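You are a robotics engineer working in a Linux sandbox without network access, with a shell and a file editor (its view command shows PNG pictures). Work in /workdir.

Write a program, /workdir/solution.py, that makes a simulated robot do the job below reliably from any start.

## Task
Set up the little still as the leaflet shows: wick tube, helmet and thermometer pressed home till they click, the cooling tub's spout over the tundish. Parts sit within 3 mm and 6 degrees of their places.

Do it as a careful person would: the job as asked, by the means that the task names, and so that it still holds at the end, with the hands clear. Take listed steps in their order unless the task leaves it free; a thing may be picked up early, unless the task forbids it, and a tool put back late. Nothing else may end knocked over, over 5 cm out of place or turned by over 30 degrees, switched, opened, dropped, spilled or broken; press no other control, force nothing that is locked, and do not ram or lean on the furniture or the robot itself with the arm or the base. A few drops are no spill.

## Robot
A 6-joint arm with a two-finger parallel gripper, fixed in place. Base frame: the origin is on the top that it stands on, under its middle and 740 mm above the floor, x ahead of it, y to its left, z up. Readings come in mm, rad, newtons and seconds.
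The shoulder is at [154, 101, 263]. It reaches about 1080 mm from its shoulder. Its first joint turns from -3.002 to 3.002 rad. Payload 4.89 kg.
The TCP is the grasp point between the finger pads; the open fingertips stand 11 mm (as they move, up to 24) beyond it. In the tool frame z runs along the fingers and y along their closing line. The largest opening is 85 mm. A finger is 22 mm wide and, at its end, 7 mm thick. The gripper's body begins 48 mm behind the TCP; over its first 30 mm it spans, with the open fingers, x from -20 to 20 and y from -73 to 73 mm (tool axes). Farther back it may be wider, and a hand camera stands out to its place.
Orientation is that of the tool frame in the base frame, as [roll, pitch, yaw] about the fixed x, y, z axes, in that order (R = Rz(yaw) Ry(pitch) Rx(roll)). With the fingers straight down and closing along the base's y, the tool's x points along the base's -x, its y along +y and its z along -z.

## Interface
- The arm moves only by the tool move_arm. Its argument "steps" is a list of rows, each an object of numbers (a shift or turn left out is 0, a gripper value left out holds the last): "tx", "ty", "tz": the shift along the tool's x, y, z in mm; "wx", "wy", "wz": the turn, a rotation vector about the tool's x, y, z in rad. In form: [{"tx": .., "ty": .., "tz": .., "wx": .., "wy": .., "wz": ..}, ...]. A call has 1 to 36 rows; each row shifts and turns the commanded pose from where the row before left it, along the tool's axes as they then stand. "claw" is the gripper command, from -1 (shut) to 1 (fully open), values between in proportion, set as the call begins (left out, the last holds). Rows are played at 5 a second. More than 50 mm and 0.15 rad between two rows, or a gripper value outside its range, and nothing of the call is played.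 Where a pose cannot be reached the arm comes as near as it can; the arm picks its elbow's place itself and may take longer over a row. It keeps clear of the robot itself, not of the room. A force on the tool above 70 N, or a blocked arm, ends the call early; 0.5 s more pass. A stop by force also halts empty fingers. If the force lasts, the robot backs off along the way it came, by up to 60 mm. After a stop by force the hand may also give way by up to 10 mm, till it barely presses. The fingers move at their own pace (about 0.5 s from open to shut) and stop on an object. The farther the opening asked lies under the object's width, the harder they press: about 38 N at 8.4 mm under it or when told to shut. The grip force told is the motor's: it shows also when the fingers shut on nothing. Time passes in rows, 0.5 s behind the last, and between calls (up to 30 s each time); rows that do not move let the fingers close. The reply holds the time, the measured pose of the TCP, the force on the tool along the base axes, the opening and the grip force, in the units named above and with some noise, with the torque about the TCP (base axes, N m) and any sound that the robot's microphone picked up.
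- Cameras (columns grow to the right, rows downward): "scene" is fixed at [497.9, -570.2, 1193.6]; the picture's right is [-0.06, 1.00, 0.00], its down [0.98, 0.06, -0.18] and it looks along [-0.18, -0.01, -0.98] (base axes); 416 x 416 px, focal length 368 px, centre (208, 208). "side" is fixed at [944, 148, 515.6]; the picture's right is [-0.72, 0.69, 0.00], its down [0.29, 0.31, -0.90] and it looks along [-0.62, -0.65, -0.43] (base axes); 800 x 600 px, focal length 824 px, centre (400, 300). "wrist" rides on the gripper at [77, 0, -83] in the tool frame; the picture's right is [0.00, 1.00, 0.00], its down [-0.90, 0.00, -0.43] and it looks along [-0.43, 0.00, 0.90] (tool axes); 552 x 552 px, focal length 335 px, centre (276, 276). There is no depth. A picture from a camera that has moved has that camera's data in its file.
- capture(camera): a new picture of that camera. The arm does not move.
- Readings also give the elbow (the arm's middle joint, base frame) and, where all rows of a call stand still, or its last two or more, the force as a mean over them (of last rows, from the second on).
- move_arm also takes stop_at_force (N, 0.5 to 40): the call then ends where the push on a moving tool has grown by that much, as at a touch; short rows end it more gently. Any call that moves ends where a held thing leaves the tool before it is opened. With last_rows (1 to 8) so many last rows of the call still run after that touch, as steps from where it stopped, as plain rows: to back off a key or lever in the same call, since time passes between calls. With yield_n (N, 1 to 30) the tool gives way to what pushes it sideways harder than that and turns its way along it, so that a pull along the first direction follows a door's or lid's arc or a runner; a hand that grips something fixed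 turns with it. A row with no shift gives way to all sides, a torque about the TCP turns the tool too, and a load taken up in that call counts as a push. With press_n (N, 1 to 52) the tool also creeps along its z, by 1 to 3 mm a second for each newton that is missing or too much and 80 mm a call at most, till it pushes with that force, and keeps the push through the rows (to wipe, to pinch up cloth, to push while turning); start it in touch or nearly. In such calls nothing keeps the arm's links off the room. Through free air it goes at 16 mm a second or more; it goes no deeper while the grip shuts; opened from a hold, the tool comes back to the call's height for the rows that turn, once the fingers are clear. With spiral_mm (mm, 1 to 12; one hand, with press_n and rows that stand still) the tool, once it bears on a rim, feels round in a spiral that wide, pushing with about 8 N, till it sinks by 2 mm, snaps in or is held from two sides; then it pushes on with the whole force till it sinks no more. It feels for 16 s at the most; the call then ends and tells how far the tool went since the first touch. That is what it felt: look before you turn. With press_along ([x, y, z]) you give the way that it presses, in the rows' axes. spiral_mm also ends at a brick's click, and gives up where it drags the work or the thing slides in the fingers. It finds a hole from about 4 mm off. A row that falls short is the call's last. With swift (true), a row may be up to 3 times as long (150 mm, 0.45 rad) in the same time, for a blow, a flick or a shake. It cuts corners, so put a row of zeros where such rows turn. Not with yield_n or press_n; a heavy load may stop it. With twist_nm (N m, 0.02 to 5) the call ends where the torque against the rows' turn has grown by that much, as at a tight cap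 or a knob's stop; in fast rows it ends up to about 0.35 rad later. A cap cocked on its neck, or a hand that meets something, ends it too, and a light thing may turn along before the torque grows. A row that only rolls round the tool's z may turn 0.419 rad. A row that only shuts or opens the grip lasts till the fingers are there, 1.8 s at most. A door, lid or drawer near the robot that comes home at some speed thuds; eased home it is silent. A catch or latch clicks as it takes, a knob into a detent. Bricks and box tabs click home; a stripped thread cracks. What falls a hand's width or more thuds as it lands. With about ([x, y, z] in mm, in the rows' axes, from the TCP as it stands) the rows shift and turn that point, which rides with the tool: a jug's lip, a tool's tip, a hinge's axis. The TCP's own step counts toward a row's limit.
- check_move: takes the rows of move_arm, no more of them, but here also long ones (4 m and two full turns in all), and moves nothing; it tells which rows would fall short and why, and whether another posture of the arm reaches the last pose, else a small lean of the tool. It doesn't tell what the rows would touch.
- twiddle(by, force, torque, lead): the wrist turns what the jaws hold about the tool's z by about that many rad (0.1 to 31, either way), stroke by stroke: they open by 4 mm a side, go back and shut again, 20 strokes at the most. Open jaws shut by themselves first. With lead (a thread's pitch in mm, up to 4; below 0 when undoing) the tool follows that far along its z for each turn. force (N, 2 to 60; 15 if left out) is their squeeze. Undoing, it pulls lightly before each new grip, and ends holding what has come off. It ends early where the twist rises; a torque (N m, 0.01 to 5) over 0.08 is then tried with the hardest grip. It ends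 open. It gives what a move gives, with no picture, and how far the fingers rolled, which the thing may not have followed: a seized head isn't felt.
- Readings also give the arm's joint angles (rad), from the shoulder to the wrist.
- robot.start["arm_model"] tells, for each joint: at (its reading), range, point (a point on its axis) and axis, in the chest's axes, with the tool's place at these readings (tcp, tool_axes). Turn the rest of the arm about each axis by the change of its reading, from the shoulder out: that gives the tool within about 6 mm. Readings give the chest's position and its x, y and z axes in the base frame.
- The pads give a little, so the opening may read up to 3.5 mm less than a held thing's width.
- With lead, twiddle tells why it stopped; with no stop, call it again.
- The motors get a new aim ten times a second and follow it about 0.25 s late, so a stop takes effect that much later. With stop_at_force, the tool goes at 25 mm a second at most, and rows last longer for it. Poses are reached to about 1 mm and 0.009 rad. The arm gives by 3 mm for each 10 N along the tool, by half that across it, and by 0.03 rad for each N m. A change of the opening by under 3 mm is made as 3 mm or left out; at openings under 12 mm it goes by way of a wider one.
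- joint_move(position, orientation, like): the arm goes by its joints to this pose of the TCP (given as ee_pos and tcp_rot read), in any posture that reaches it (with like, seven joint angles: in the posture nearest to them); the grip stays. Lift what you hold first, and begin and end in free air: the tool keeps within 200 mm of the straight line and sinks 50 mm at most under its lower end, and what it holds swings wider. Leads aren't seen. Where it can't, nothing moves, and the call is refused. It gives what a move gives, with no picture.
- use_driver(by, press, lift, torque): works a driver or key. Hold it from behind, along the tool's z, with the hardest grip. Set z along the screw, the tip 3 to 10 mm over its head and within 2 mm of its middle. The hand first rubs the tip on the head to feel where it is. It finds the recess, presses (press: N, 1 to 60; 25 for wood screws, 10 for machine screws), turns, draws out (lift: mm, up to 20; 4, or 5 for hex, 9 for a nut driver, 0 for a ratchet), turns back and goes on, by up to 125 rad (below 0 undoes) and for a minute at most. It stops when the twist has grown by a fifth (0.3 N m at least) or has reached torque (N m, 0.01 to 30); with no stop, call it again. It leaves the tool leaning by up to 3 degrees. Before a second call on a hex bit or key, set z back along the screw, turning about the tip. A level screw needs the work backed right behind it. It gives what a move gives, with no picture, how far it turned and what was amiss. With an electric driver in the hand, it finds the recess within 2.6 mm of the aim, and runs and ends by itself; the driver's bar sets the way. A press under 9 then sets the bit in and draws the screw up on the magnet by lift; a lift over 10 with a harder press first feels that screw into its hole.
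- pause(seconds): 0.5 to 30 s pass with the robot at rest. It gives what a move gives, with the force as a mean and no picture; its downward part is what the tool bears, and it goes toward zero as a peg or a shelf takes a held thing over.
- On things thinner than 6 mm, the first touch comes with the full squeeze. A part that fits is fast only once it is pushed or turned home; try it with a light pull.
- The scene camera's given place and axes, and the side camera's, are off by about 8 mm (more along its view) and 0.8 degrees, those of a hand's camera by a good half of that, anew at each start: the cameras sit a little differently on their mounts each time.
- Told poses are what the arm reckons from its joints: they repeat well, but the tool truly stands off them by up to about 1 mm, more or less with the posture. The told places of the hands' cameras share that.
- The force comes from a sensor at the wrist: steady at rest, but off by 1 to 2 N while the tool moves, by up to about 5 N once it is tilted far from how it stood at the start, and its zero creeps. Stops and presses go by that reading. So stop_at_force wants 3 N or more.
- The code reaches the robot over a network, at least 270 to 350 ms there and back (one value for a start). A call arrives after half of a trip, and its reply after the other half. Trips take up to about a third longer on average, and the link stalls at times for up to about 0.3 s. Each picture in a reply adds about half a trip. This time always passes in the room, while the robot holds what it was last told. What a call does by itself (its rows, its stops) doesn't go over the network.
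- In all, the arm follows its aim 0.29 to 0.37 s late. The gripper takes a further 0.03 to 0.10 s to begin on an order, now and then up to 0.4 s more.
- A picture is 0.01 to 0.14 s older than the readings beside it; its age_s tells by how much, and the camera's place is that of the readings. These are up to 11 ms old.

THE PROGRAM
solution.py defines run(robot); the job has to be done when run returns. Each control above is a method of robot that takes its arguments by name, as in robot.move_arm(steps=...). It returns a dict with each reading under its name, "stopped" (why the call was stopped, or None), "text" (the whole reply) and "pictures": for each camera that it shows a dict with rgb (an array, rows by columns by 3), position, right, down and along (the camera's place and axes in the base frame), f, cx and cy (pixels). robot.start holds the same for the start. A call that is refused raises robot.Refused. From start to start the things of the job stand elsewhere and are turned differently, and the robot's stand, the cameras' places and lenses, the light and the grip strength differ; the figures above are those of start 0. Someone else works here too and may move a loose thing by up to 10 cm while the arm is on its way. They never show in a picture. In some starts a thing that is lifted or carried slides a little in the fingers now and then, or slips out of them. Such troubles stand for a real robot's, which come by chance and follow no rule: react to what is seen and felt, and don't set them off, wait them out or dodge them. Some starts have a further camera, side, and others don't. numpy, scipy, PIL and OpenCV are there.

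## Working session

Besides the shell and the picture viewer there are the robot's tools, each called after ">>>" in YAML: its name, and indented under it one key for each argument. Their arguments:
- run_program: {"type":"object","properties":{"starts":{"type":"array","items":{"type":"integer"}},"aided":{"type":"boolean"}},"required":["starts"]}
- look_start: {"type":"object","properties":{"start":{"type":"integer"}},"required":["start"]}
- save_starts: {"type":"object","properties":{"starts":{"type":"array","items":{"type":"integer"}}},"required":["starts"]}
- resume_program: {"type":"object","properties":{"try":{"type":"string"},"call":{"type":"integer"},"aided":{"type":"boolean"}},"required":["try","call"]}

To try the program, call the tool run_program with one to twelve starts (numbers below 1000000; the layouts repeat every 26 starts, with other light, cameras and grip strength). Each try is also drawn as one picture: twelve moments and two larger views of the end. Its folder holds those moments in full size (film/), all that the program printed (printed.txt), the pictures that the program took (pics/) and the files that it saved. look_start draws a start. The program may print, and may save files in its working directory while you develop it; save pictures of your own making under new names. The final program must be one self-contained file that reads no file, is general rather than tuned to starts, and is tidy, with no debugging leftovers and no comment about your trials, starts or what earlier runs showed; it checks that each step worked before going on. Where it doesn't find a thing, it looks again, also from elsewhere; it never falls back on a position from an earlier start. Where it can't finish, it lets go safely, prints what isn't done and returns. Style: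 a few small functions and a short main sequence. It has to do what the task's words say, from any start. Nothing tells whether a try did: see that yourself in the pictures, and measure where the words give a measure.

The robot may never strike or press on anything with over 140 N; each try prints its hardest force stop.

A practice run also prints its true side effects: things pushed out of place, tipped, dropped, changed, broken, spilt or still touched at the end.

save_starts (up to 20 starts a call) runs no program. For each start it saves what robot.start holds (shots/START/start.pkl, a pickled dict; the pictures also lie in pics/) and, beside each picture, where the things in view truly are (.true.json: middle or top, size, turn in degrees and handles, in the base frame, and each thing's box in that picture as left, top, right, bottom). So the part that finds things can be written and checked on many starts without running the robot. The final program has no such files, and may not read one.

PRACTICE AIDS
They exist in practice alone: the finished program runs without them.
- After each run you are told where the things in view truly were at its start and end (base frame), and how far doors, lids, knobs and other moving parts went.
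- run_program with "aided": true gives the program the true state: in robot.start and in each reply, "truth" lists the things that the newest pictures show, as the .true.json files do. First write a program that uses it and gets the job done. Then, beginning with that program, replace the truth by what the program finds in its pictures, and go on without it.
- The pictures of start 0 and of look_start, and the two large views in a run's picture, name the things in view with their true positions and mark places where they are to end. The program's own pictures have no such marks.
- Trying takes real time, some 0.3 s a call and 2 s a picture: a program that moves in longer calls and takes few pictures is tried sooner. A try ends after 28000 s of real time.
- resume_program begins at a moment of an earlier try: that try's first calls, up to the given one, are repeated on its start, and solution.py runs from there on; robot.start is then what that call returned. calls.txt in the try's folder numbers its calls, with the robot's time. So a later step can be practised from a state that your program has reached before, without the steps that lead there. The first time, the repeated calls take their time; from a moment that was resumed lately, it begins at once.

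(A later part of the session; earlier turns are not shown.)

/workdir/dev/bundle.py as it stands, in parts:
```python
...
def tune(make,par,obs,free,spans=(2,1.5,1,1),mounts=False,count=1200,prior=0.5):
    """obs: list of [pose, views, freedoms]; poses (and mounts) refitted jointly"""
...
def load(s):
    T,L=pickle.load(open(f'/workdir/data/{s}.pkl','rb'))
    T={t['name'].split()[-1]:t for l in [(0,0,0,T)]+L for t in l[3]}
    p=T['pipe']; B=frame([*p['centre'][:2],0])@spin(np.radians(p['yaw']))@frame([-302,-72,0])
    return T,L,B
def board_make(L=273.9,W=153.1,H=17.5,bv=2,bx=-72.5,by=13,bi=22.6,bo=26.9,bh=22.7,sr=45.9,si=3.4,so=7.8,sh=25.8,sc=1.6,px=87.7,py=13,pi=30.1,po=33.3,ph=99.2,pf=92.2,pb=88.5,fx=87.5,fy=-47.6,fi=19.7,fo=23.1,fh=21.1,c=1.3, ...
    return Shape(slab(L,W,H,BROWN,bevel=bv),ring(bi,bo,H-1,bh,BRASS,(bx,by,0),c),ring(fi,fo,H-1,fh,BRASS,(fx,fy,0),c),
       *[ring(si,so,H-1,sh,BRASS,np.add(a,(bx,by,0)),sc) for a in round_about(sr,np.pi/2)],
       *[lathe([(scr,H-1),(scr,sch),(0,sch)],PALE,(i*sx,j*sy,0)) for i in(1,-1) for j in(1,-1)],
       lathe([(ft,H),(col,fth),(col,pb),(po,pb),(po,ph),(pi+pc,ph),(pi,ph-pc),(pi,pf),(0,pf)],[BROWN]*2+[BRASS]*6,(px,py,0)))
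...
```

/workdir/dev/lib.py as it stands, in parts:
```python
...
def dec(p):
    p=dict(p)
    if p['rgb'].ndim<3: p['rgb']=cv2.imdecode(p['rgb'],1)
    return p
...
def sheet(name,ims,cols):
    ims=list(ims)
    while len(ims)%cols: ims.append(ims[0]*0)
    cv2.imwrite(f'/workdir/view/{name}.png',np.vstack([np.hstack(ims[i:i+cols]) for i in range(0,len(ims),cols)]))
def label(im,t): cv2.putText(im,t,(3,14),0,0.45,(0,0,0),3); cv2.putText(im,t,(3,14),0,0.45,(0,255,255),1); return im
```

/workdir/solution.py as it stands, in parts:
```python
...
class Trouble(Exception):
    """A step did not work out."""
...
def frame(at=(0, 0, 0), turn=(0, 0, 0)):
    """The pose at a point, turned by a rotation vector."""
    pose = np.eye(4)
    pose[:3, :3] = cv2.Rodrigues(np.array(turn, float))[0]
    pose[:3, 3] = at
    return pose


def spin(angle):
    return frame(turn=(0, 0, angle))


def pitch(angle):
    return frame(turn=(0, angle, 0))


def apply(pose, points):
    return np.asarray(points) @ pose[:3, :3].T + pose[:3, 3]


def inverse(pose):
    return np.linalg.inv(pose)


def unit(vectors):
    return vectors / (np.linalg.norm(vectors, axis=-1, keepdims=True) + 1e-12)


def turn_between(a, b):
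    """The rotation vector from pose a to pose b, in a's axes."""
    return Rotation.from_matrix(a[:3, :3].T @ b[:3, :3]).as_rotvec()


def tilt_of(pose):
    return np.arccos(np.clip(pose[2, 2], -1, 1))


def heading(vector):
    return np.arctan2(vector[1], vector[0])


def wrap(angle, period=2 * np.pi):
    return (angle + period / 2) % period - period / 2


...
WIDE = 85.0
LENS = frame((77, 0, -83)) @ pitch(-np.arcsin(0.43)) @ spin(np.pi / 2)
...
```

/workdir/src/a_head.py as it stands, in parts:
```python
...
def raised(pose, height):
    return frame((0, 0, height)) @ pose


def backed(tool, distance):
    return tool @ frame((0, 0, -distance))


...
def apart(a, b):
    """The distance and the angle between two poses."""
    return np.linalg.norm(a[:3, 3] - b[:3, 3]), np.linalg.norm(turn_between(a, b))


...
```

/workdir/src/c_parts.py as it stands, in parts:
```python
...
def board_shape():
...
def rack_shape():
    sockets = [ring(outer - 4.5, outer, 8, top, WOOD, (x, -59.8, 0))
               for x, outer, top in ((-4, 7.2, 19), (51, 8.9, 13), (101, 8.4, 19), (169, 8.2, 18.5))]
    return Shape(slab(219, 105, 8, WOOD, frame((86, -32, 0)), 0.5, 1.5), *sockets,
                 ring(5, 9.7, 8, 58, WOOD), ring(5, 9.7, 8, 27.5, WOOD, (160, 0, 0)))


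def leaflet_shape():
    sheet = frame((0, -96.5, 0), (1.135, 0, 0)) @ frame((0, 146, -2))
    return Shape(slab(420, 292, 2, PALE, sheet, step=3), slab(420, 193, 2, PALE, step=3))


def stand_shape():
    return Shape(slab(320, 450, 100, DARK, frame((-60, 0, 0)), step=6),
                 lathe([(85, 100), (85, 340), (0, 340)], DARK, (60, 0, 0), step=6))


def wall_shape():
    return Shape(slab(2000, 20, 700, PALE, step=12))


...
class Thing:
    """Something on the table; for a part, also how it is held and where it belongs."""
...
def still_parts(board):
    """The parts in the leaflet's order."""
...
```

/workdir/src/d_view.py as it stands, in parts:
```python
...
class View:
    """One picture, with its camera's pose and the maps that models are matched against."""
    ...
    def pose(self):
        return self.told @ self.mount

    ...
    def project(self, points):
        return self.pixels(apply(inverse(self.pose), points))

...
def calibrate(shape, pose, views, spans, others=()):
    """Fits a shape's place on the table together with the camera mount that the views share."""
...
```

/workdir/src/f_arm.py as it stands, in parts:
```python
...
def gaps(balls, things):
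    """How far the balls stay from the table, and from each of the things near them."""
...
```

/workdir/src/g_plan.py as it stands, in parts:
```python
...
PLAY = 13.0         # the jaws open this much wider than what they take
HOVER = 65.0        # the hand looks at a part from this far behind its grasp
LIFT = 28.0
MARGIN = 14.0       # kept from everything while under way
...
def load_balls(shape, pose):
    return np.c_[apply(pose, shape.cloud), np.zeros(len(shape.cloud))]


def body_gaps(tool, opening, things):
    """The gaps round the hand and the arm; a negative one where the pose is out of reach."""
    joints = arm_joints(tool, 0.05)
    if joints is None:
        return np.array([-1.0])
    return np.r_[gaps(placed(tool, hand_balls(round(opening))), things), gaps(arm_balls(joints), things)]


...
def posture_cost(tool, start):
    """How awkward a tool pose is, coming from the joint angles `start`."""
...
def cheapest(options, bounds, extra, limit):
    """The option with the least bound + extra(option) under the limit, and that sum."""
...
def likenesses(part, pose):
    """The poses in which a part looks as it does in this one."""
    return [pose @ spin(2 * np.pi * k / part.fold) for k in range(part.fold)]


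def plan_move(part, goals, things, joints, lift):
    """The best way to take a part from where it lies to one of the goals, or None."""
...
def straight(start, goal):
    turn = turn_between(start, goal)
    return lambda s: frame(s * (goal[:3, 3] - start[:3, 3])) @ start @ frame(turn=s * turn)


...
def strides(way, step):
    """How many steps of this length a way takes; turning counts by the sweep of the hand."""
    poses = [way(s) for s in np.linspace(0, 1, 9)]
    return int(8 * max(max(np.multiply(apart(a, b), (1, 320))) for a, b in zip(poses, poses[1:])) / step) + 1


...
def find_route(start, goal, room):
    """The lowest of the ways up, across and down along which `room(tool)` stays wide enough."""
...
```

```bash
cd /workdir && cat > src/h_move.py <<'EOF'
# ---------------------------------------------------------------- moving

class Arm:
    """The robot, what it holds, and the things that it knows of."""

    def __init__(self, robot, things):
        self.robot, self.reply, self.things = robot, robot.start, things
        self.opening = WIDE
        self.load = self.in_hand = None
        self.mount = np.eye(4)

    @property
    def tool(self):
        return frame(self.reply["ee_pos"], Rotation.from_euler("xyz", self.reply["tcp_rot"]).as_rotvec())

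    @property
    def joints(self):
        return np.delete(self.reply["joint angles"], 2)

    def others(self, *left_out):
        return [thing for thing in self.things if thing.pose is not None and thing not in left_out]

    def room(self, tool):
        """The least gap round the arm and its load at a tool pose."""
        things = self.others(self.load)
        gap = body_gaps(tool, self.opening, things).min()
        if self.load and gap > 0:
            gap = min(gap, gaps(load_balls(self.load.shape, tool @ self.in_hand), things).min())
        return gap

    def play(self, poses, **options):
        """Plays the steps between the poses; tells why they stopped early, if they did."""
        steps = [(*(inverse(a) @ b)[:3, 3], *turn_between(a, b)) for a, b in zip(poses, poses[1:])]
        rows = [dict(zip(("tx", "ty", "tz", "wx", "wy", "wz"), map(float, step))) for step in steps]
        for first in range(0, len(rows), 36):
            self.reply = self.robot.move_arm(steps=rows[first:first + 36], **options)
            if self.load:
                self.load.pose = self.tool @ self.in_hand
            if self.reply["stopped"]:
                break
        return self.reply["stopped"]

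    def follow(self, way):
        """Runs along a way, easing in and out."""
        count = int(1.6 * strides(way, 30 if self.load else 44)) + 1
        shares = (1 - np.cos(np.linspace(0, np.pi, count + 1))) / 2
        stopped = self.play([way(s) for s in shares])
        if stopped:
            raise Trouble(f"the arm was stopped: {stopped}")

    def settle(self, goal, within=0.25):
        """Takes out what is left between the tool and its goal."""
        for _ in range(4):
            distance, angle = apart(self.tool, goal)
            if distance < within and angle < within / 100:
                return
            if distance > 25:
                break
            self.follow(straight(self.tool, goal))
        if apart(self.tool, goal)[0] > within + 1.5:
            raise Trouble("the arm does not get there")

    def travel(self, goal, within=3.0):
        route = find_route(self.tool, goal, self.room)
        if route is None:
            raise Trouble("there is no free way")
        for way in route:
            if strides(way, 1) > 1:
                self.follow(way)
        self.settle(goal, within)

    def feel(self, goal, force, step=3.0):
        """Goes straight to the goal, stopping at a touch; tells whether there was one."""
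        way = straight(self.tool, goal)
        return self.play([way(s) for s in np.linspace(0, 1, strides(way, step) + 1)], stop_at_force=force)

    def jaws(self, opening):
        self.opening = min(opening, WIDE)
        self.play([np.eye(4)] * 4, claw=2 * self.opening / WIDE - 1)

    def look(self):
        picture = self.robot.capture(camera="wrist")["pictures"]["wrist"]
        return View(picture, self.mount, self.opening)

    def look_at(self, point, distance, earlier=(), slope=1.13, side=None):
        """A view of a point, from a free spot away from the earlier ones."""
        options, costs = [], []
        for turn, rise in itertools.product(np.radians(np.arange(0, 360, 20)), (1.5, 1.3, 1.13, 0.95, 0.8)):
            camera = frame(point) @ spin(turn) @ pitch(-rise - np.pi / 2) @ frame((0, 0, -distance), (0, 0, -np.pi / 2))
            alike = sum(np.exp(-np.linalg.norm(camera[:3, 2] - unit(point - view.pose[:3, 3])) / 0.3) for view in earlier)
            aside = 0 if side is None else 3 * abs(wrap(turn - side))
            options.append(camera @ inverse(LENS))
            costs.append(posture_cost(options[-1], self.joints) + 8 * abs(rise - slope) + 12 * alike + aside)
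        tool, _ = cheapest(options, costs, lambda tool: 0 if self.room(tool) > MARGIN + 4 else np.inf, np.inf)
        if tool is None:
            raise Trouble("there is no spot to look from")
        self.travel(tool, 10)
        return self.look()


EOF
cat > dev/exp1.py <<'EOF'
import pickle,time
LOG=[]
class Spy:
    def __init__(s,r): s.r=r; s.start=r.start; s.Refused=r.Refused; s.truth={t['name'].split()[-1]:t for t in r.start.get('truth',[])}; s.last=r.start; s.n=0; s.tag=''
    def move_arm(s,**k):
        s.n+=1; s.last=r=s.r.move_arm(**k)
        if r['stopped'] or 'press_n' in k or 'ound' in r['text']: print('   #',s.n,{a:b for a,b in k.items() if a!='steps'},' | '.join(l for l in r['text'].split('\n') if not l.startswith(('chest','joint','elbow','tcp_rot'))))
        return r
    def capture(s,**k):
        s.n+=1; c=s.r.capture(**k); s.truth.update({t['name'].split()[-1]:t for t in c.get('truth',[])})
        for p in c['pictures'].values():
            p=dict(p); p['rgb']=cv2.imencode('.jpg',p['rgb'],[1,95,cv2.IMWRITE_JPEG_SAMPLING_FACTOR,cv2.IMWRITE_JPEG_SAMPLING_FACTOR_444])[1]
            LOG.append((s.tag,p,{k:v for k,v in s.last.items() if k!='pictures'},c.get('truth')))
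        return c
def truepose(n,t):
    P=frame([*t['centre'][:2],t['foot_top_z'][0]])@spin(np.radians(t['yaw']))
    if n=='tub': P=P@frame([0,17,0])@spin(-np.pi/2)
    if n=='pipe': P=P@frame([-79.5,0,0])
    return P
def tn(p): return {'wick tube':'tube','swan neck':'pipe'}.get(p.name,p.name)
def tool_twists(tool,rows): return np.array([np.r_[tool[:3,:3]@r[:3],tool[:3,:3]@r[3:]] for r in TWISTS[rows]])
def run(robot):
    try: go(Spy(robot))
    finally: pickle.dump(LOG,open('log.pkl','wb'))
def go(robot):
    np.set_printoptions(precision=1,suppress=True)
    board=Thing('board',board_shape()); parts=still_parts(board); rack=Thing('rack',rack_shape()); leaf=Thing('leaflet',leaflet_shape()); stand=Thing('stand',stand_shape(),pose=np.eye(4)); wall=Thing('wall',wall_shape())
    arm=Arm(robot,parts+[board,rack,leaf,stand,wall]); T=robot.truth
    rack.pose=raised(truepose('pipe',T['pipe']),-8); board.pose=rack.pose@frame((-226.4,-73,0)); wall.pose=board.pose@frame((0,460,0))
    def known():
        for p in parts:
            if tn(p) in T and p not in done: p.pose=truepose(tn(p),T[tn(p)])
        if 'leaflet' in T: leaf.pose=frame([*T['leaflet']['centre'][:2],0])@spin(np.radians(T['leaflet']['yaw']))
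    done=[]; a=heading(board.pose[:3,0]); robot.tag='high'
    V=[arm.look_at(board.middle,480,slope=1.4,side=a+2.5)]; known(); robot.tag='cal'
    for k,x in enumerate((70,-70,-70,70)): V.append(arm.look_at(apply(board.pose,(x,0,30)),260,slope=(1.13,1.3)[k%2],side=a+np.pi/4+k*np.pi/2)); known()
    board.pose,arm.mount=calibrate(board.shape,board.pose,V,(10,10,8,6,4,3,2,1.5,1,1))
    print('mount',arm.mount[:3,3],'board',board.pose[:3,3])
    for p in parts:
        t0=time.time(); print('==',p.name)
        G=frame(apply(p.base.pose,p.seat))@spin(a+(p.facing or 0)); fr=ON_TABLE if p.fold!=ROUND else ON_TABLE[:2]
        for k in range(3):
            known(); pl=plan_move(p,likenesses(p,G),arm.others(p),arm.joints,p.entry+12); old=p.pose
            arm.jaws(pl.width+PLAY); arm.travel(backed(pl.pick,HOVER),1); robot.tag=p.name+' hover'; v=arm.look(); known()
            if apart(old,p.pose)[0]<3: break
            print('MOVED',old[:3,3],p.pose[:3,3])
        grasp=inverse(old)@pl.pick
        p.pose=fit(p.shape,old,[v],fr,arm.others(p),count=500); pick=p.pose@grasp
        arm.settle(backed(pick,HOVER)); arm.feel(pick,6,5); arm.settle(pick); robot.tag=p.name+' open'; arm.look()
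        print('pick',p.pose[:3,3],T[tn(p)]['centre'],'tilt',round(np.degrees(np.pi-tilt_of(pick))))
        arm.jaws(0); arm.opening=pl.width; arm.load,arm.in_hand=p,inverse(arm.tool)@p.pose; arm.in_hand[1,3]=inverse(grasp)[1,3]
        print('grip',arm.reply['gripper_width'],arm.reply['wrist_force'])
        arm.follow(straight(arm.tool,raised(arm.tool,LIFT))); robot.tag=p.name+' lifted'; v=arm.look()
        def measure(v):
            P=fit(p.shape,p.pose,[v],tool_twists(arm.tool,[0,1,2,3,4]+([5] if p.fold!=ROUND else [])),count=500); d=inverse(arm.tool)@P
            print('  in hand',d[:3,3]-arm.in_hand[:3,3],np.degrees(arm.in_hand[:3,:3]@turn_between(arm.in_hand,d)),arm.reply['wrist_force'],T[tn(p)]['tilt'],T[tn(p)]['foot_top_z'],p.pose[2,3].round(1)); return d
        measure(v)
        arm.travel(raised(pl.goal,p.entry+20)@inverse(arm.in_hand),0.3); robot.tag=p.name+' over'; v=arm.look(); d=measure(v)
        if p.fold!=ROUND: arm.in_hand=d
        tool=pl.goal@inverse(arm.in_hand)
        arm.settle(raised(tool,p.entry+4),.2); hit=arm.feel(raised(tool,-6),7,2)
        print('  down',(arm.tool-tool)[:3,3],arm.reply['wrist_force'],arm.reply['torque'])
        down=list(-arm.tool[2,:3])
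        if (arm.tool-tool)[2,3]>max(2.5,p.entry*.5) and not p.clicks:
            arm.play([np.eye(4)]*6,press_n=12,spiral_mm=4,press_along=down); print('  spiral',(arm.tool-tool)[:3,3])
        if p.clicks:
            arm.play([np.eye(4)]*12,press_n=48,press_along=down); print('  pressed',(arm.tool-tool)[:3,3],arm.reply['wrist_force'])
            arm.play([np.eye(4)]*10,press_n=3,press_along=down); print('  eased',(arm.tool-tool)[:3,3],arm.reply['wrist_force'])
        arm.load=None; arm.jaws(pl.width+PLAY); arm.follow(straight(arm.tool,backed(arm.tool,HOVER))); robot.tag=p.name+' set'; V=[arm.look()]
        done.append(p); p.pose=pl.goal; V.append(arm.look_at(p.middle,200,V)); 
        p.pose=fit(p.shape,pl.goal,V,TWISTS[[0,1,2,3,4]+([5] if p.fold!=ROUND else [])],arm.others(p),count=500)
        print('  set',p.pose[:3,3]-pl.goal[:3,3],np.degrees(turn_between(pl.goal,p.pose)),pl.goal[:3,3],T[tn(p)],round(time.time()-t0))
        p.pose=frame(p.pose[:3,3])@spin(heading(p.pose[:3,0]))
    arm.follow(straight(arm.tool,raised(arm.tool,40)))
EOF
cat > dev/build.sh <<'EOF'
#!/bin/bash
# build.sh [extra files]: concatenates src/*.py (+extras) into solution.py
cd /workdir; cat src/*.py "$@" | python -c "import sys; open('solution.py','w').write(sys.stdin.read().rstrip()+'\n')"; python -m py_compile solution.py && wc -l solution.py
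EOF
chmod +x dev/build.sh; dev/build.sh dev/exp1.py
```

```text
967 solution.py
```

>>> run_program:
  starts: [0,12]
  aided: true

```text
start 0: the program crashed; ended at 456 s after 234 calls; force stops 0; side effects: lt flask is still touched; picture: runs/011_start0/film.png
truly, at the start (base frame, mm): spirit burner middle [165.0, -695.0, 16.0], turned -86.0 degrees; iron trivet middle [414.0, -958.0, 35.0], turned 72.0 degrees; copper boiler middle [505.0, -675.0, 36.0], turned 0.0 degrees; mash sieve middle [124.0, -579.0, 16.0], turned -174.0 degrees; sample flask middle [400.0, -334.0, 22.0], turned 27.0 degrees; enamel tundish middle [148.0, -516.0, 16.0], turned -56.0 degrees; cooling tub middle [160.0, -399.0, 34.0], turned 84.0 degrees; copper worm middle [302.0, -392.0, 42.0], turned 174.0 degrees; swan neck pipe middle [229.0, -251.0, 53.0], turned 90.0 degrees; brass wick tube middle [416.0, -415.0, 10.0], turned -153.0 degrees; copper helmet middle [334.0, -829.0, 35.0], turned -73.0 degrees; still thermometer middle [409.0, -197.0, 12.0], turned -168.0 degrees
truly, at the end (base frame, mm): spirit burner middle [289.0, -630.0, 32.0], turned -61.0 degrees; iron trivet middle [290.0, -629.0, 51.0], turned 90.0 degrees; copper boiler middle [291.0, -630.0, 116.0], turned -15.0 degrees; mash sieve middle [290.0, -630.0, 149.0], turned -165.0 degrees; sample flask middle [442.0, -396.0, 50.0], turned 29.0 degrees; enamel tundish middle [148.0, -516.0, 16.0], turned -56.0 degrees; cooling tub middle [160.0, -399.0, 34.0], turned 84.0 degrees; copper worm middle [302.0, -392.0, 42.0], turned 174.0 degrees; swan neck pipe middle [229.0, -251.0, 53.0], turned 90.0 degrees; brass wick tube middle [289.0, -629.0, 52.0], turned -165.0 degrees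; copper helmet middle [291.0, -630.0, 177.0], turned -76.0 degrees; still thermometer middle [409.0, -197.0, 12.0], turned -168.0 degrees
.4 -828.6    0. ] [334.0, -829.0, 35.0] tilt 0
grip 20.5 [0.2, 0.5, -0.1]
  in hand [ 0.1 -0.2 -1.2] [ 0.2 -0.7  0. ] [-0.1, 0.3, -1.5] 0 [28.0, 98.0] 28.2
  in hand [ 1.  -0.1 -2. ] [ 0.  -0.7  0. ] [-0.6, 0.0, -0.6] 0 [184.0, 254.0] 184.1
   # 206 {'stop_at_force': 7} time: 401.1 | ee_pos: [289.6, -630.4, 219.3] | wrist_force: [0.4, 0.1, 0.9] | torque: [-0.07, 0.0, 0.0] | gripper_width: 20.5 | grip_force: 38.0 | stopped in row 15: the force on the tool changed by as much as was asked; the commanded pose now lies on the row's line, as far along as the tool got
  down [ 0.3 -0.7 -0.6] [0.4, 0.1, 0.9] [-0.07, 0.0, 0.0]
   # 207 {'press_n': 48, 'press_along': [np.float64(-0.002999995500002017), np.float64(0.0015926457495541405), np.float64(0.9999942317366217)]} time: 404.3 | ee_pos: [289.1, -630.4, 216.8] | wrist_force: [-2.7, 11.1, 46.5] | mean force: [-2.31, 8.9, 37.5] | torque: [0.37, -0.03, 0.06] | gripper_width: 20.0 | grip_force: 37.7 | heard: snap
  pressed [-0.2 -0.7 -3.1] [-2.7, 11.1, 46.5]
   # 208 {'press_n': 3, 'press_along': [np.float64(-0.002999995500002017), np.float64(0.0015926457495541405), np.float64(0.9999942317366217)]} time: 407.2 | ee_pos: [289.4, -629.8, 216.9] | wrist_force: [0.0, 0.9, 3.0] | mean force: [-0.27, 2.31, 9.14] | torque: [-0.09, -0.03, 0.05] | gripper_width: 20.0 | grip_force: 38.1
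  eased [ 0.1 -0.1 -3. ] [0.0, 0.9, 3.0]
  set [ 0.2 -0.1 -2. ] [-0.  -0.2  0. ] [ 289.7 -629.9  144.1] {'name': 'copper helmet', 'centre': [291.0, -630.0, 177.0], 'size': [59.0, 59.0, 70.0], 'yaw': -76.0, 'tilt': 0, 'foot_top_z': [142.0, 212.0]} 77
== flask
MOVED [ 400. -334.    0.] [ 442. -396.    0.]
pick [ 441.1 -395.1    0. ] [442.0, -396.0, 22.0] tilt 15
grip 36.1 [0.0, 0.4, 0.0]
  in hand [ 0.1  0.4 -0.4] [-0.3 -0.2  0. ] [0.0, 0.5, -1.2] 0 [28.0, 72.0] 27.7
Traceback (most recent call last):
  File "solution.py", line 916, in run
    try: go(Spy(robot))
         ~~^^^^^^^^^^^^
  File "solution.py", line 951, in go
    arm.travel(raised(pl.goal,p.entry+20)@inverse(arm.in_hand),0.3); robot.tag=p.name+' over'; v=arm.look(); d=measure(v)
    ~~~~~~~~~~^^^^^^^^^^^^^^^^^^^^^^^^^^^^^^^^^^^^^^^^^^^^^^^^^^^^^
  File "solution.py", line 859, in travel
    raise Trouble("there is no free way")
<run_path>.Trouble: there is no free way

start 12: the program crashed; ended at 473 s after 231 calls; force stops 0; side effects: lt flask is still touched; picture: runs/011_start12/film.png
truly, at the start (base frame, mm): spirit burner middle [338.0, -748.0, 16.0], turned -44.0 degrees; iron trivet middle [252.0, -856.0, 35.0], turned -80.0 degrees; copper boiler middle [461.0, -668.0, 36.0], turned -118.0 degrees; mash sieve middle [158.0, -444.0, 16.0], turned -18.0 degrees; sample flask middle [479.0, -409.0, 22.0], turned -160.0 degrees; enamel tundish middle [170.0, -325.0, 16.0], turned 64.0 degrees; cooling tub middle [425.0, -167.0, 34.0], turned -55.0 degrees; copper worm middle [391.0, -322.0, 42.0], turned -75.0 degrees; swan neck pipe middle [230.0, -201.0, 53.0], turned 90.0 degrees; brass wick tube middle [145.0, -385.0, 10.0], turned -8.0 degrees; copper helmet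 middle [399.0, -837.0, 35.0], turned -84.0 degrees; still thermometer middle [479.0, -272.0, 12.0], turned 162.0 degrees; leaflet middle [59.0, -749.0, 133.0], turned 94.0 degrees
truly, at the end (base frame, mm): spirit burner middle [291.0, -581.0, 32.0], turned -30.0 degrees; iron trivet middle [290.0, -580.0, 51.0], turned -31.0 degrees; copper boiler middle [291.0, -581.0, 116.0], turned -135.0 degrees; mash sieve middle [291.0, -581.0, 149.0], turned -1.0 degrees; sample flask middle [480.0, -410.0, 50.0], turned -160.0 degrees; enamel tundish middle [170.0, -325.0, 16.0], turned 64.0 degrees; cooling tub middle [425.0, -167.0, 34.0], turned -55.0 degrees; copper worm middle [391.0, -322.0, 42.0], turned -75.0 degrees; swan neck pipe middle [230.0, -201.0, 53.0], turned 90.0 degrees; brass wick tube middle [291.0, -581.0, 52.0], turned 15.0 degrees; copper helmet middle [291.0, -581.0, 177.0], turned -92.0 degrees; still thermometer middle [479.0, -272.0, 12.0], turned 162.0 degrees
134.0, 165.0]} 64
== helmet
pick [ 399.1 -838.3    0. ] [399.0, -837.0, 35.0] tilt 0
grip 20.0 [-0.9, 0.0, 0.3]
  in hand [ 0.1  0.5 -1.3] [-0.2 -0.8 -0. ] [-0.7, -0.2, -2.0] 0 [28.0, 99.0] 28.8
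  in hand [ 0.6  1.3 -1.8] [-0.7 -0.5 -0. ] [-0.8, 0.2, -0.6] 0 [184.0, 254.0] 184.4
   # 207 {'stop_at_force': 7} time: 423.4 | ee_pos: [290.9, -581.4, 219.2] | wrist_force: [-0.9, -0.1, 0.5] | torque: [-0.04, 0.07, 0.01] | gripper_width: 20.0 | grip_force: 45.7 | stopped in row 15: the force on the tool changed by as much as was asked; the commanded pose now lies on the row's line, as far along as the tool got
  down [ 0.2  0.4 -1.6] [-0.9, -0.1, 0.5] [-0.04, 0.07, 0.01]
   # 208 {'press_n': 48, 'press_along': [np.float64(0.0029999955000020407), np.float64(0.0015926457495540412), np.float64(0.9999942317366217)]} time: 426.7 | ee_pos: [290.3, -581.9, 217.3] | wrist_force: [-6.3, 9.6, 47.9] | mean force: [-4.95, 7.61, 37.6] | torque: [0.41, 0.15, 0.09] | gripper_width: 20.0 | grip_force: 45.8 | heard: snap
  pressed [-0.4 -0.1 -3.5] [-6.3, 9.6, 47.9]
   # 209 {'press_n': 3, 'press_along': [np.float64(0.0029999955000020407), np.float64(0.0015926457495540412), np.float64(0.9999942317366217)]} time: 429.6 | ee_pos: [290.6, -581.6, 217.4] | wrist_force: [-2.4, 0.3, 2.2] | mean force: [-2.96, 1.29, 9.06] | torque: [-0.05, -0.06, 0.07] | gripper_width: 20.0 | grip_force: 45.6
  eased [-0.1  0.2 -3.4] [-2.4, 0.3, 2.2]
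  set [ 1.4  0.4 -3.1] [1.2 0.5 0. ] [ 290.9 -581.4  144.7] {'name': 'copper helmet', 'centre': [291.0, -581.0, 177.0], 'size': [59.0, 59.0, 70.0], 'yaw': -92.0, 'tilt': 0, 'foot_top_z': [142.0, 212.0]} 81
== flask
pick [ 479.8 -410.     0. ] [479.0, -409.0, 22.0] tilt 15
grip 35.6 [0.8, -0.8, -1.0]
  in hand [ 0.4 -1.  -0.5] [ 0.4 -0.  -0. ] [0.6, 0.5, -1.1] 0 [28.0, 72.0] 27.4
Traceback (most recent call last):
  File "solution.py", line 916, in run
    try: go(Spy(robot))
         ~~^^^^^^^^^^^^
  File "solution.py", line 951, in go
    arm.travel(raised(pl.goal,p.entry+20)@inverse(arm.in_hand),0.3); robot.tag=p.name+' over'; v=arm.look(); d=measure(v)
    ~~~~~~~~~~^^^^^^^^^^^^^^^^^^^^^^^^^^^^^^^^^^^^^^^^^^^^^^^^^^^^^
  File "solution.py", line 859, in travel
    raise Trouble("there is no free way")
<run_path>.Trouble: there is no free way
```

```bash
cd /workdir; ls runs | tail -3; ls runs/011_start0; cut -c1-330 runs/011_start0/printed.txt | sed -e 's/np.float64//g' -e "s/; the commanded pose.*//" | head -70
```

```text
010_start74
011_start0
011_start12
calls.txt
film
film.png
log.pkl
pics
printed.txt
solution.py
mount [-1.8  1.3  5.6] board [ 302.1 -556.9    0. ]
== burner
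pick [ 164.8 -694.4    0. ] [165.0, -695.0, 16.0] tilt 0
grip 43.6 [-0.3, 0.1, 0.0]
  in hand [-0.  -0.5 -1. ] [ 0.1 -0.1  0. ] [0.1, -0.1, -1.0] 0 [29.0, 60.0] 27.9
  in hand [ 0.4 -0.5 -0.7] [-0.  -0.2  0. ] [0.2, -0.4, -0.9] 0 [42.0, 73.0] 42.0
   # 39 {'stop_at_force': 7} time: 87.5 | ee_pos: [289.1, -629.9, 48.7] | wrist_force: [0.3, -0.3, 1.1] | torque: [-0.05, -0.03, 0.01] | gripper_width: 43.6 | grip_force: 37.3 | stopped in row 8: the force on the tool changed by as much as was asked
  down [ 0.2 -0.6 -0.2] [0.3, -0.3, 1.1] [-0.05, -0.03, 0.01]
  set [-0.6  0.1  0. ] [-0.  -0.1  0. ] [ 289.1 -629.4   16.5] {'name': 'spirit burner', 'centre': [289.0, -630.0, 32.0], 'size': [44.0, 44.0, 31.0], 'yaw': -61.0, 'tilt': 0, 'foot_top_z': [16.0, 47.0]} 63
== wick tube
pick [ 415.2 -414.2    0. ] [416.0, -415.0, 10.0] tilt 0
grip 16.1 [0.1, 0.5, 0.3]
  in hand [-1.   0.5  0.6] [-0.3 -2.   0. ] [0.2, -0.1, -0.4] 0 [28.0, 47.0] 27.7
  in hand [-0.6  0.6  0.6] [-0.3 -2.1 -0. ] [0.1, -0.2, -0.1] 0 [68.0, 87.0] 68.0
   # 71 {'stop_at_force': 7} time: 155.6 | ee_pos: [288.5, -629.5, 74.5] | wrist_force: [0.5, -0.3, 1.1] | torque: [0.01, -0.02, 0.02] | gripper_width: 16.1 | grip_force: 38.0 | stopped in row 8: the force on the tool changed by as much as was asked
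  down [0.2 0.1 0.1] [0.5, -0.3, 1.1] [0.01, -0.02, 0.02]
   # 72 {'press_n': 48, 'press_along': [(0.001999998666667001), (-0.003592638676016627), (0.9999915464406071)]} time: 158.8 | ee_pos: [288.4, -630.5, 70.7] | wrist_force: [-2.5, 13.0, 47.5] | mean force: [-1.77, 10.62, 38.08] | torque: [0.39, 0.08, 0.01] | gripper_width: 16.1 | grip_force: 37.5 | he
  pressed [ 0.1 -0.9 -3.7] [-2.5, 13.0, 47.5]
   # 73 {'press_n': 3, 'press_along': [(0.001999998666667001), (-0.003592638676016627), (0.9999915464406071)]} time: 161.6 | ee_pos: [288.5, -629.8, 71.0] | wrist_force: [0.1, -1.0, 2.9] | mean force: [-0.02, 0.7, 9.21] | torque: [0.03, 0.0, 0.01] | gripper_width: 16.1 | grip_force: 37.8 | heard: po
  eased [ 0.2 -0.2 -3.4] [0.1, -1.0, 2.9]
  set [-0.4  0.5 -0.5] [-0.8 -0.4 -0. ] [ 288.5 -629.3   42.8] {'name': 'brass wick tube', 'centre': [289.0, -629.0, 52.0], 'size': [16.0, 16.0, 19.0], 'yaw': -165.0, 'tilt': 0, 'foot_top_z': [42.0, 61.0]} 78
== trivet
pick [ 413.1 -957.7    0. ] [414.0, -958.0, 35.0] tilt 30
grip 13.6 [0.9, -0.7, 0.9]
  in hand [0.2 0.7 0. ] [ 0.  -0.1 -0.4] [0.7, -0.7, -2.5] 0 [27.0, 98.0] 27.4
  in hand [0.2 3.7 1.1] [-3.1  0.1 -1.9] [0.8, -1.3, -1.7] 0 [44.0, 115.0] 44.8
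   # 107 {'stop_at_force': 7} time: 227.0 | ee_pos: [281.0, -588.0, 96.3] | wrist_force: [0.9, -1.4, -1.6] | torque: [0.14, 0.1, 0.05] | gripper_width: 13.6 | grip_force: 37.4 | stopped in row 10: the force on the tool changed by as much as was asked
  down [-0.6  0.2 -2.5] [0.9, -1.4, -1.6] [0.14, 0.1, 0.05]
  set [0.5 0.6 0.1] [-0.4 -0.   0.1] [ 289.1 -629.4   16.5] {'name': 'iron trivet', 'centre': [290.0, -629.0, 51.0], 'size': [100.0, 98.0, 70.0], 'yaw': 90.0, 'tilt': 0, 'foot_top_z': [16.0, 86.0]} 63
== boiler
pick [ 504.  -674.9    0. ] [505.0, -675.0, 36.0] tilt 0
grip 53.9 [-0.6, -0.4, 0.3]
  in hand [ 1.1  0.3 -0.9] [0.1 0.2 0. ] [-0.2, 0.4, -3.0] 0 [28.0, 100.0] 27.2
  in hand [ 0.9 -0.1 -0.5] [ 0.3  0.1 -0. ] [0.3, -0.4, -1.8] 0 [107.0, 179.0] 106.5
   # 138 {'stop_at_force': 7} time: 277.9 | ee_pos: [290.1, -629.8, 159.3] | wrist_force: [0.0, 0.1, -2.0] | torque: [-0.01, 0.0, 0.01] | gripper_width: 53.9 | grip_force: 37.7 | stopped in row 8: the force on the tool changed by as much as was asked
  down [ 0.1 -0.1 -0.7] [0.0, 0.1, -2.0] [-0.01, 0.0, 0.01]
  set [ 0.1 -1.1 -0.5] [-0.1 -0.2  0. ] [ 289.6 -628.8   80.6] {'name': 'copper boiler', 'centre': [290.0, -630.0, 116.0], 'size': [98.0, 98.0, 72.0], 'yaw': -15.0, 'tilt': 0, 'foot_top_z': [80.0, 152.0]} 52
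== sieve
pick [ 123.8 -579.3    0. ] [124.0, -579.0, 16.0] tilt 0
grip 11.7 [0.4, 0.1, 0.3]
  in hand [-0.1 -0.3 -1. ] [ 0.5 -1.2 -0. ] [0.3, 0.2, -0.8] 0 [28.0, 60.0] 28.2
  in hand [ 0.5 -0.6 -1.4] [ 0.4 -1.3 -0. ] [-0.3, 0.0, -0.2] 0 [173.0, 204.0] 172.4
   # 173 {'stop_at_force': 7} time: 342.7 | ee_pos: [289.1, -629.2, 180.6] | wrist_force: [0.0, -0.2, 0.8] | torque: [-0.04, -0.01, 0.0] | gripper_width: 11.7 | grip_force: 37.6 | stopped in row 15: the force on the tool changed by as much as was asked
  down [-0.   0.4  0.2] [0.0, -0.2, 0.8] [-0.04, -0.01, 0.0]
  set [-0.8  0.8  1.9] [0.6 0.3 0. ] [ 289.7 -629.9  133.1] {'name': 'mash sieve', 'centre': [289.0, -629.0, 149.0], 'size': [44.0, 44.0, 31.0], 'yaw': -165.0, 'tilt': 0, 'foot_top_z': [134.0, 165.0]} 65
== helmet
pick [ 332.4 -828.6    0. ] [334.0, -829.0, 35.0] tilt 0
grip 20.5 [0.2, 0.5, -0.1]
  in hand [ 0.1 -0.2 -1.2] [ 0.2 -0.7  0. ] [-0.1, 0.3, -1.5] 0 [28.0, 98.0] 28.2
  in hand [ 1.  -0.1 -2. ] [ 0.  -0.7  0. ] [-0.6, 0.0, -0.6] 0 [184.0, 254.0] 184.1
   # 206 {'stop_at_force': 7} time: 401.1 | ee_pos: [289.6, -630.4, 219.3] | wrist_force: [0.4, 0.1, 0.9] | torque: [-0.07, 0.0, 0.0] | gripper_width: 20.5 | grip_force: 38.0 | stopped in row 15: the force on the tool changed by as much as was asked
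  down [ 0.3 -0.7 -0.6] [0.4, 0.1, 0.9] [-0.07, 0.0, 0.0]
   # 207 {'press_n': 48, 'press_along': [(-0.002999995500002017), (0.0015926457495541405), (0.9999942317366217)]} time: 404.3 | ee_pos: [289.1, -630.4, 216.8] | wrist_force: [-2.7, 11.1, 46.5] | mean force: [-2.31, 8.9, 37.5] | torque: [0.37, -0.03, 0.06] | gripper_width: 20.0 | grip_force: 37.7 | h
  pressed [-0.2 -0.7 -3.1] [-2.7, 11.1, 46.5]
   # 208 {'press_n': 3, 'press_along': [(-0.002999995500002017), (0.0015926457495541405), (0.9999942317366217)]} time: 407.2 | ee_pos: [289.4, -629.8, 216.9] | wrist_force: [0.0, 0.9, 3.0] | mean force: [-0.27, 2.31, 9.14] | torque: [-0.09, -0.03, 0.05] | gripper_width: 20.0 | grip_force: 38.1
  eased [ 0.1 -0.1 -3. ] [0.0, 0.9, 3.0]
  set [ 0.2 -0.1 -2. ] [-0.  -0.2  0. ] [ 289.7 -629.9  144.1] {'name': 'copper helmet', 'centre': [291.0, -630.0, 177.0], 'size': [59.0, 59.0, 70.0], 'yaw': -76.0, 'tilt': 0, 'foot_top_z': [142.0, 212.0]} 77
== flask
MOVED [ 400. -334.    0.] [ 442. -396.    0.]
pick [ 441.1 -395.1    0. ] [442.0, -396.0, 22.0] tilt 15
grip 36.1 [0.0, 0.4, 0.0]
  in hand [ 0.1  0.4 -0.4] [-0.3 -0.2  0. ] [0.0, 0.5, -1.2] 0 [28.0, 72.0] 27.7
Traceback (most recent call last):
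  File "solution.py", line 916, in run
    try: go(Spy(robot))
         ~~^^^^^^^^^^^^
```

```bash
cd /workdir
cat > dev/b5.py <<'EOF'
exec(open('/workdir/dev/bundle.py').read())
cal=pickle.load(open('dev/cal.pkl','rb'))
par=dict({'L': 274.81, 'W': 153.87, 'H': 16, 'bv': 1.49, 'bx': -72.66, 'by': 12.93, 'bi': 23.25, 'bo': 27.05, 'bh': 21.6, 'sr': 46.05, 'si': 3.89, 'so': 7.93, 'sh': 24.8, 'sc': 0.81, 'px': 87.63, 'py': 13.03, 'pi': 29.67, 'po': 33.71, 'ph': 98.8, 'pf': 92, 'pb': 88.4, 'fx': 87.6, 'fy': -47.12, 'fi': 19.62, 'fo': 23.15, 'fh': 21.7, 'c': 0.8, 'pc': 1.47, 'col': 12.75, 'ft': 20.8, 'fth': 28, 'sx': 125.81, 'sy': 65.55, 'scr': 4.17, 'sch': 17.3})
D=[]
for s in (55,57,59,60,62,66,19,23,33):
    T,L,B0=load(s); B,m=cal[s]; V=[View(dec(l[1]),m,85) for l in L if l[0] in('cal','survey')]
    V=[v for v in V if np.linalg.norm(v.pose[:2,3]-B[:2,3])<260]; D.append([B,V,ON_TABLE,s])
par=tune(board_make,par,D,[k for k in par if k not in('H','c','sc')],spans=(1.5,1.2,1,1,1),mounts=True,count=900)
print(np.mean([o[1][0].mount[:3,3]-cal[o[3]][1][:3,3] for o in D],0))
EOF
python dev/b5.py; cut -c1-250 runs/011_start12/printed.txt | grep -v '#' | sed -n 1,32p
```

```text
mount [-3.1  2.6 -6. ] board [ 303.4 -508.     0. ]
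== burner
pick [ 338.  -748.9    0. ] [338.0, -748.0, 16.0] tilt 0
grip 44.0 [-0.9, 0.1, 0.8]
  in hand [-0.2  0.3 -1. ] [ 0.1 -0.2 -0. ] [-0.2, 0.1, -1.3] 0 [28.0, 59.0] 27.3
  in hand [ 0.1  0.6 -1. ] [-0.1 -0.1  0. ] [-1.0, -0.6, -0.8] 0 [43.0, 74.0] 43.0
  down [-0.3 -0.2 -0.7] [-0.9, 0.1, 0.4] [0.01, -0.05, 0.0]
  set [ 0.3 -0.3  0.3] [0.1 0.2 0. ] [ 290.6 -580.6   16.5] {'name': 'spirit burner', 'centre': [291.0, -580.0, 32.0], 'size': [44.0, 44.0, 31.0], 'yaw': -29.0, 'tilt': 0, 'foot_top_z': [16.0, 47.0]} 67
== wick tube
pick [ 145.5 -385.5    0. ] [145.0, -385.0, 10.0] tilt 0
grip 16.1 [-0.5, -0.5, -0.1]
  in hand [-1.5 -0.8 -0.5] [-0.7 -3.8  0. ] [-0.9, -0.4, -1.0] 0 [28.0, 47.0] 27.6
  in hand [-1.6 -0.8  1. ] [-0.6 -4.4  0. ] [-1.0, -0.1, -0.1] 0 [69.0, 88.0] 68.6
  down [-0.   0.4  0.1] [-1.3, 0.1, 1.0] [0.13, -0.12, -0.01]
  pressed [-0.3  0.3 -3.2] [-3.9, 15.3, 48.2]
  eased [-0.4  0.3 -3.1] [-0.9, 0.6, 3.1]
  set [ 0.4 -0.1 -0.1] [ 0.2 -2.   0. ] [ 290.8 -580.8   43.1] {'name': 'brass wick tube', 'centre': [291.0, -581.0, 52.0], 'size': [16.0, 16.0, 19.0], 'yaw': 15.0, 'tilt': 0, 'foot_top_z': [42.0, 61.0]} 85
== trivet
pick [ 252.4 -856.6    0. ] [252.0, -856.0, 35.0] tilt 0
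grip 12.8 [-0.8, 0.1, -0.3]
  in hand [-0.7 -1.1  0.6] [ 0.3 -0.1 -1.2] [-0.2, 0.0, -2.6] 0 [28.0, 98.0] 28.5
  in hand [ 1.  -0.8 -1. ] [ 0.6  0.9 -2. ] [-0.6, 0.1, -1.6] 0 [45.0, 115.0] 45.5
  down [-1.3  0.1  1.1] [-1.1, -0.4, -2.1] [0.11, -0.1, 0.02]
  set [-0.4  0.4  0.1] [ 0.2  0.5 -0.7] [ 290.6 -580.6   16.5] {'name': 'iron trivet', 'centre': [290.0, -580.0, 51.0], 'size': [100.0, 98.0, 70.0], 'yaw': -31.0, 'tilt': 0, 'foot_top_z': [16.0, 86.0]} 59
== boiler
pick [ 460.5 -669.1    0. ] [461.0, -668.0, 36.0] tilt 0
grip 53.9 [-1.2, 0.3, 0.1]
  in hand [ 2.   0.7 -1. ] [-0.1  1.2  0. ] [-0.4, 0.3, -3.0] 0 [28.0, 100.0] 27.9
  in hand [ 0.9  0.6 -0.6] [-0.2  0.7 -0. ] [-1.4, -0.2, -2.4] 0 [106.0, 179.0] 106.3
  down [-0.4 -0.5 -0.9] [-0.4, -0.3, -1.4] [0.04, -0.03, 0.0]
  set [ 0.8 -1.2  0.2] [0. 0. 0.] [ 290.2 -580.2   80.6] {'name': 'copper boiler', 'centre': [291.0, -581.0, 116.0], 'size': [98.0, 98.0, 72.0], 'yaw': -135.0, 'tilt': 0, 'foot_top_z': [80.0, 152.0]} 56
== sieveTraceback (most recent call last):
  File "/workdir/dev/b5.py", line 8, in <module>
    par=tune(board_make,par,D,[k for k in par if k not in('H','c','sc')],spans=(1.5,1.2,1,1,1),mounts=True,count=900)
  File "<string>", line 10, in tune
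  File "<string>", line 52, in board_make
NameError: name 'round_about' is not defined
```

View /workdir/runs/011_start0/film.png

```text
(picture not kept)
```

```bash
cd /workdir && sed -i 's/round_about(sr,np.pi\/2)/threefold(sr)/' dev/bundle.py && python dev/b5.py & cd /workdir; cat > dev/s1.py <<'EOF'
exec(open('/workdir/dev/bundle.py').read())
ims=[]
for s in (0,12,19,21,33,35):
    S=pickle.load(open(f'shots/{s}/start.pkl','rb')); v=View(S['pictures']['scene'])
    im=cv2.resize(v.rgb[...,::-1],(624,624),interpolation=cv2.INTER_CUBIC); im=(255*(im/255.)**.6).astype(np.uint8)
    for x in (-200,-100,0,100):
        for y in (-200,-100,0,100,200): cv2.circle(im,tuple((v.project(np.array([x,y,100.]))*1.5).astype(int)),2,(0,255,0) if (x,y)!=(0,0) else (0,0,255),-1)
    ims.append(label(im,f"{s} cam {v.pose[:3,3].round()}"))
sheet('g1',ims,3)
EOF
python dev/s1.py; wait
```

```text
{'L': 273.58, 'W': 152.77, 'bv': 0.15, 'bx': -72.49, 'by': 12.69, 'bi': 23.13, 'bo': 27.01, 'bh': 22.37, 'sr': 45.95, 'si': 3.95, 'so': 7.93, 'sh': 25.43, 'px': 87.4, 'py': 12.74, 'pi': 29.4, 'po': 33.65, 'ph': 99.32, 'pf': 92.77, 'pb': 88.64, 'fx': 87.38, 'fy': -47.27, 'fi': 19.38, 'fo': 23.05, 'fh': 22.54, 'pc': 1.54, 'col': 12.72, 'ft': 20.78, 'fth': 28.24, 'sx': 125.44, 'sy': 65.47, 'scr': 4.11, 'sch': 18.2} rms 0.365
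[ 0.10632265 -0.3585093   0.33526494]
```

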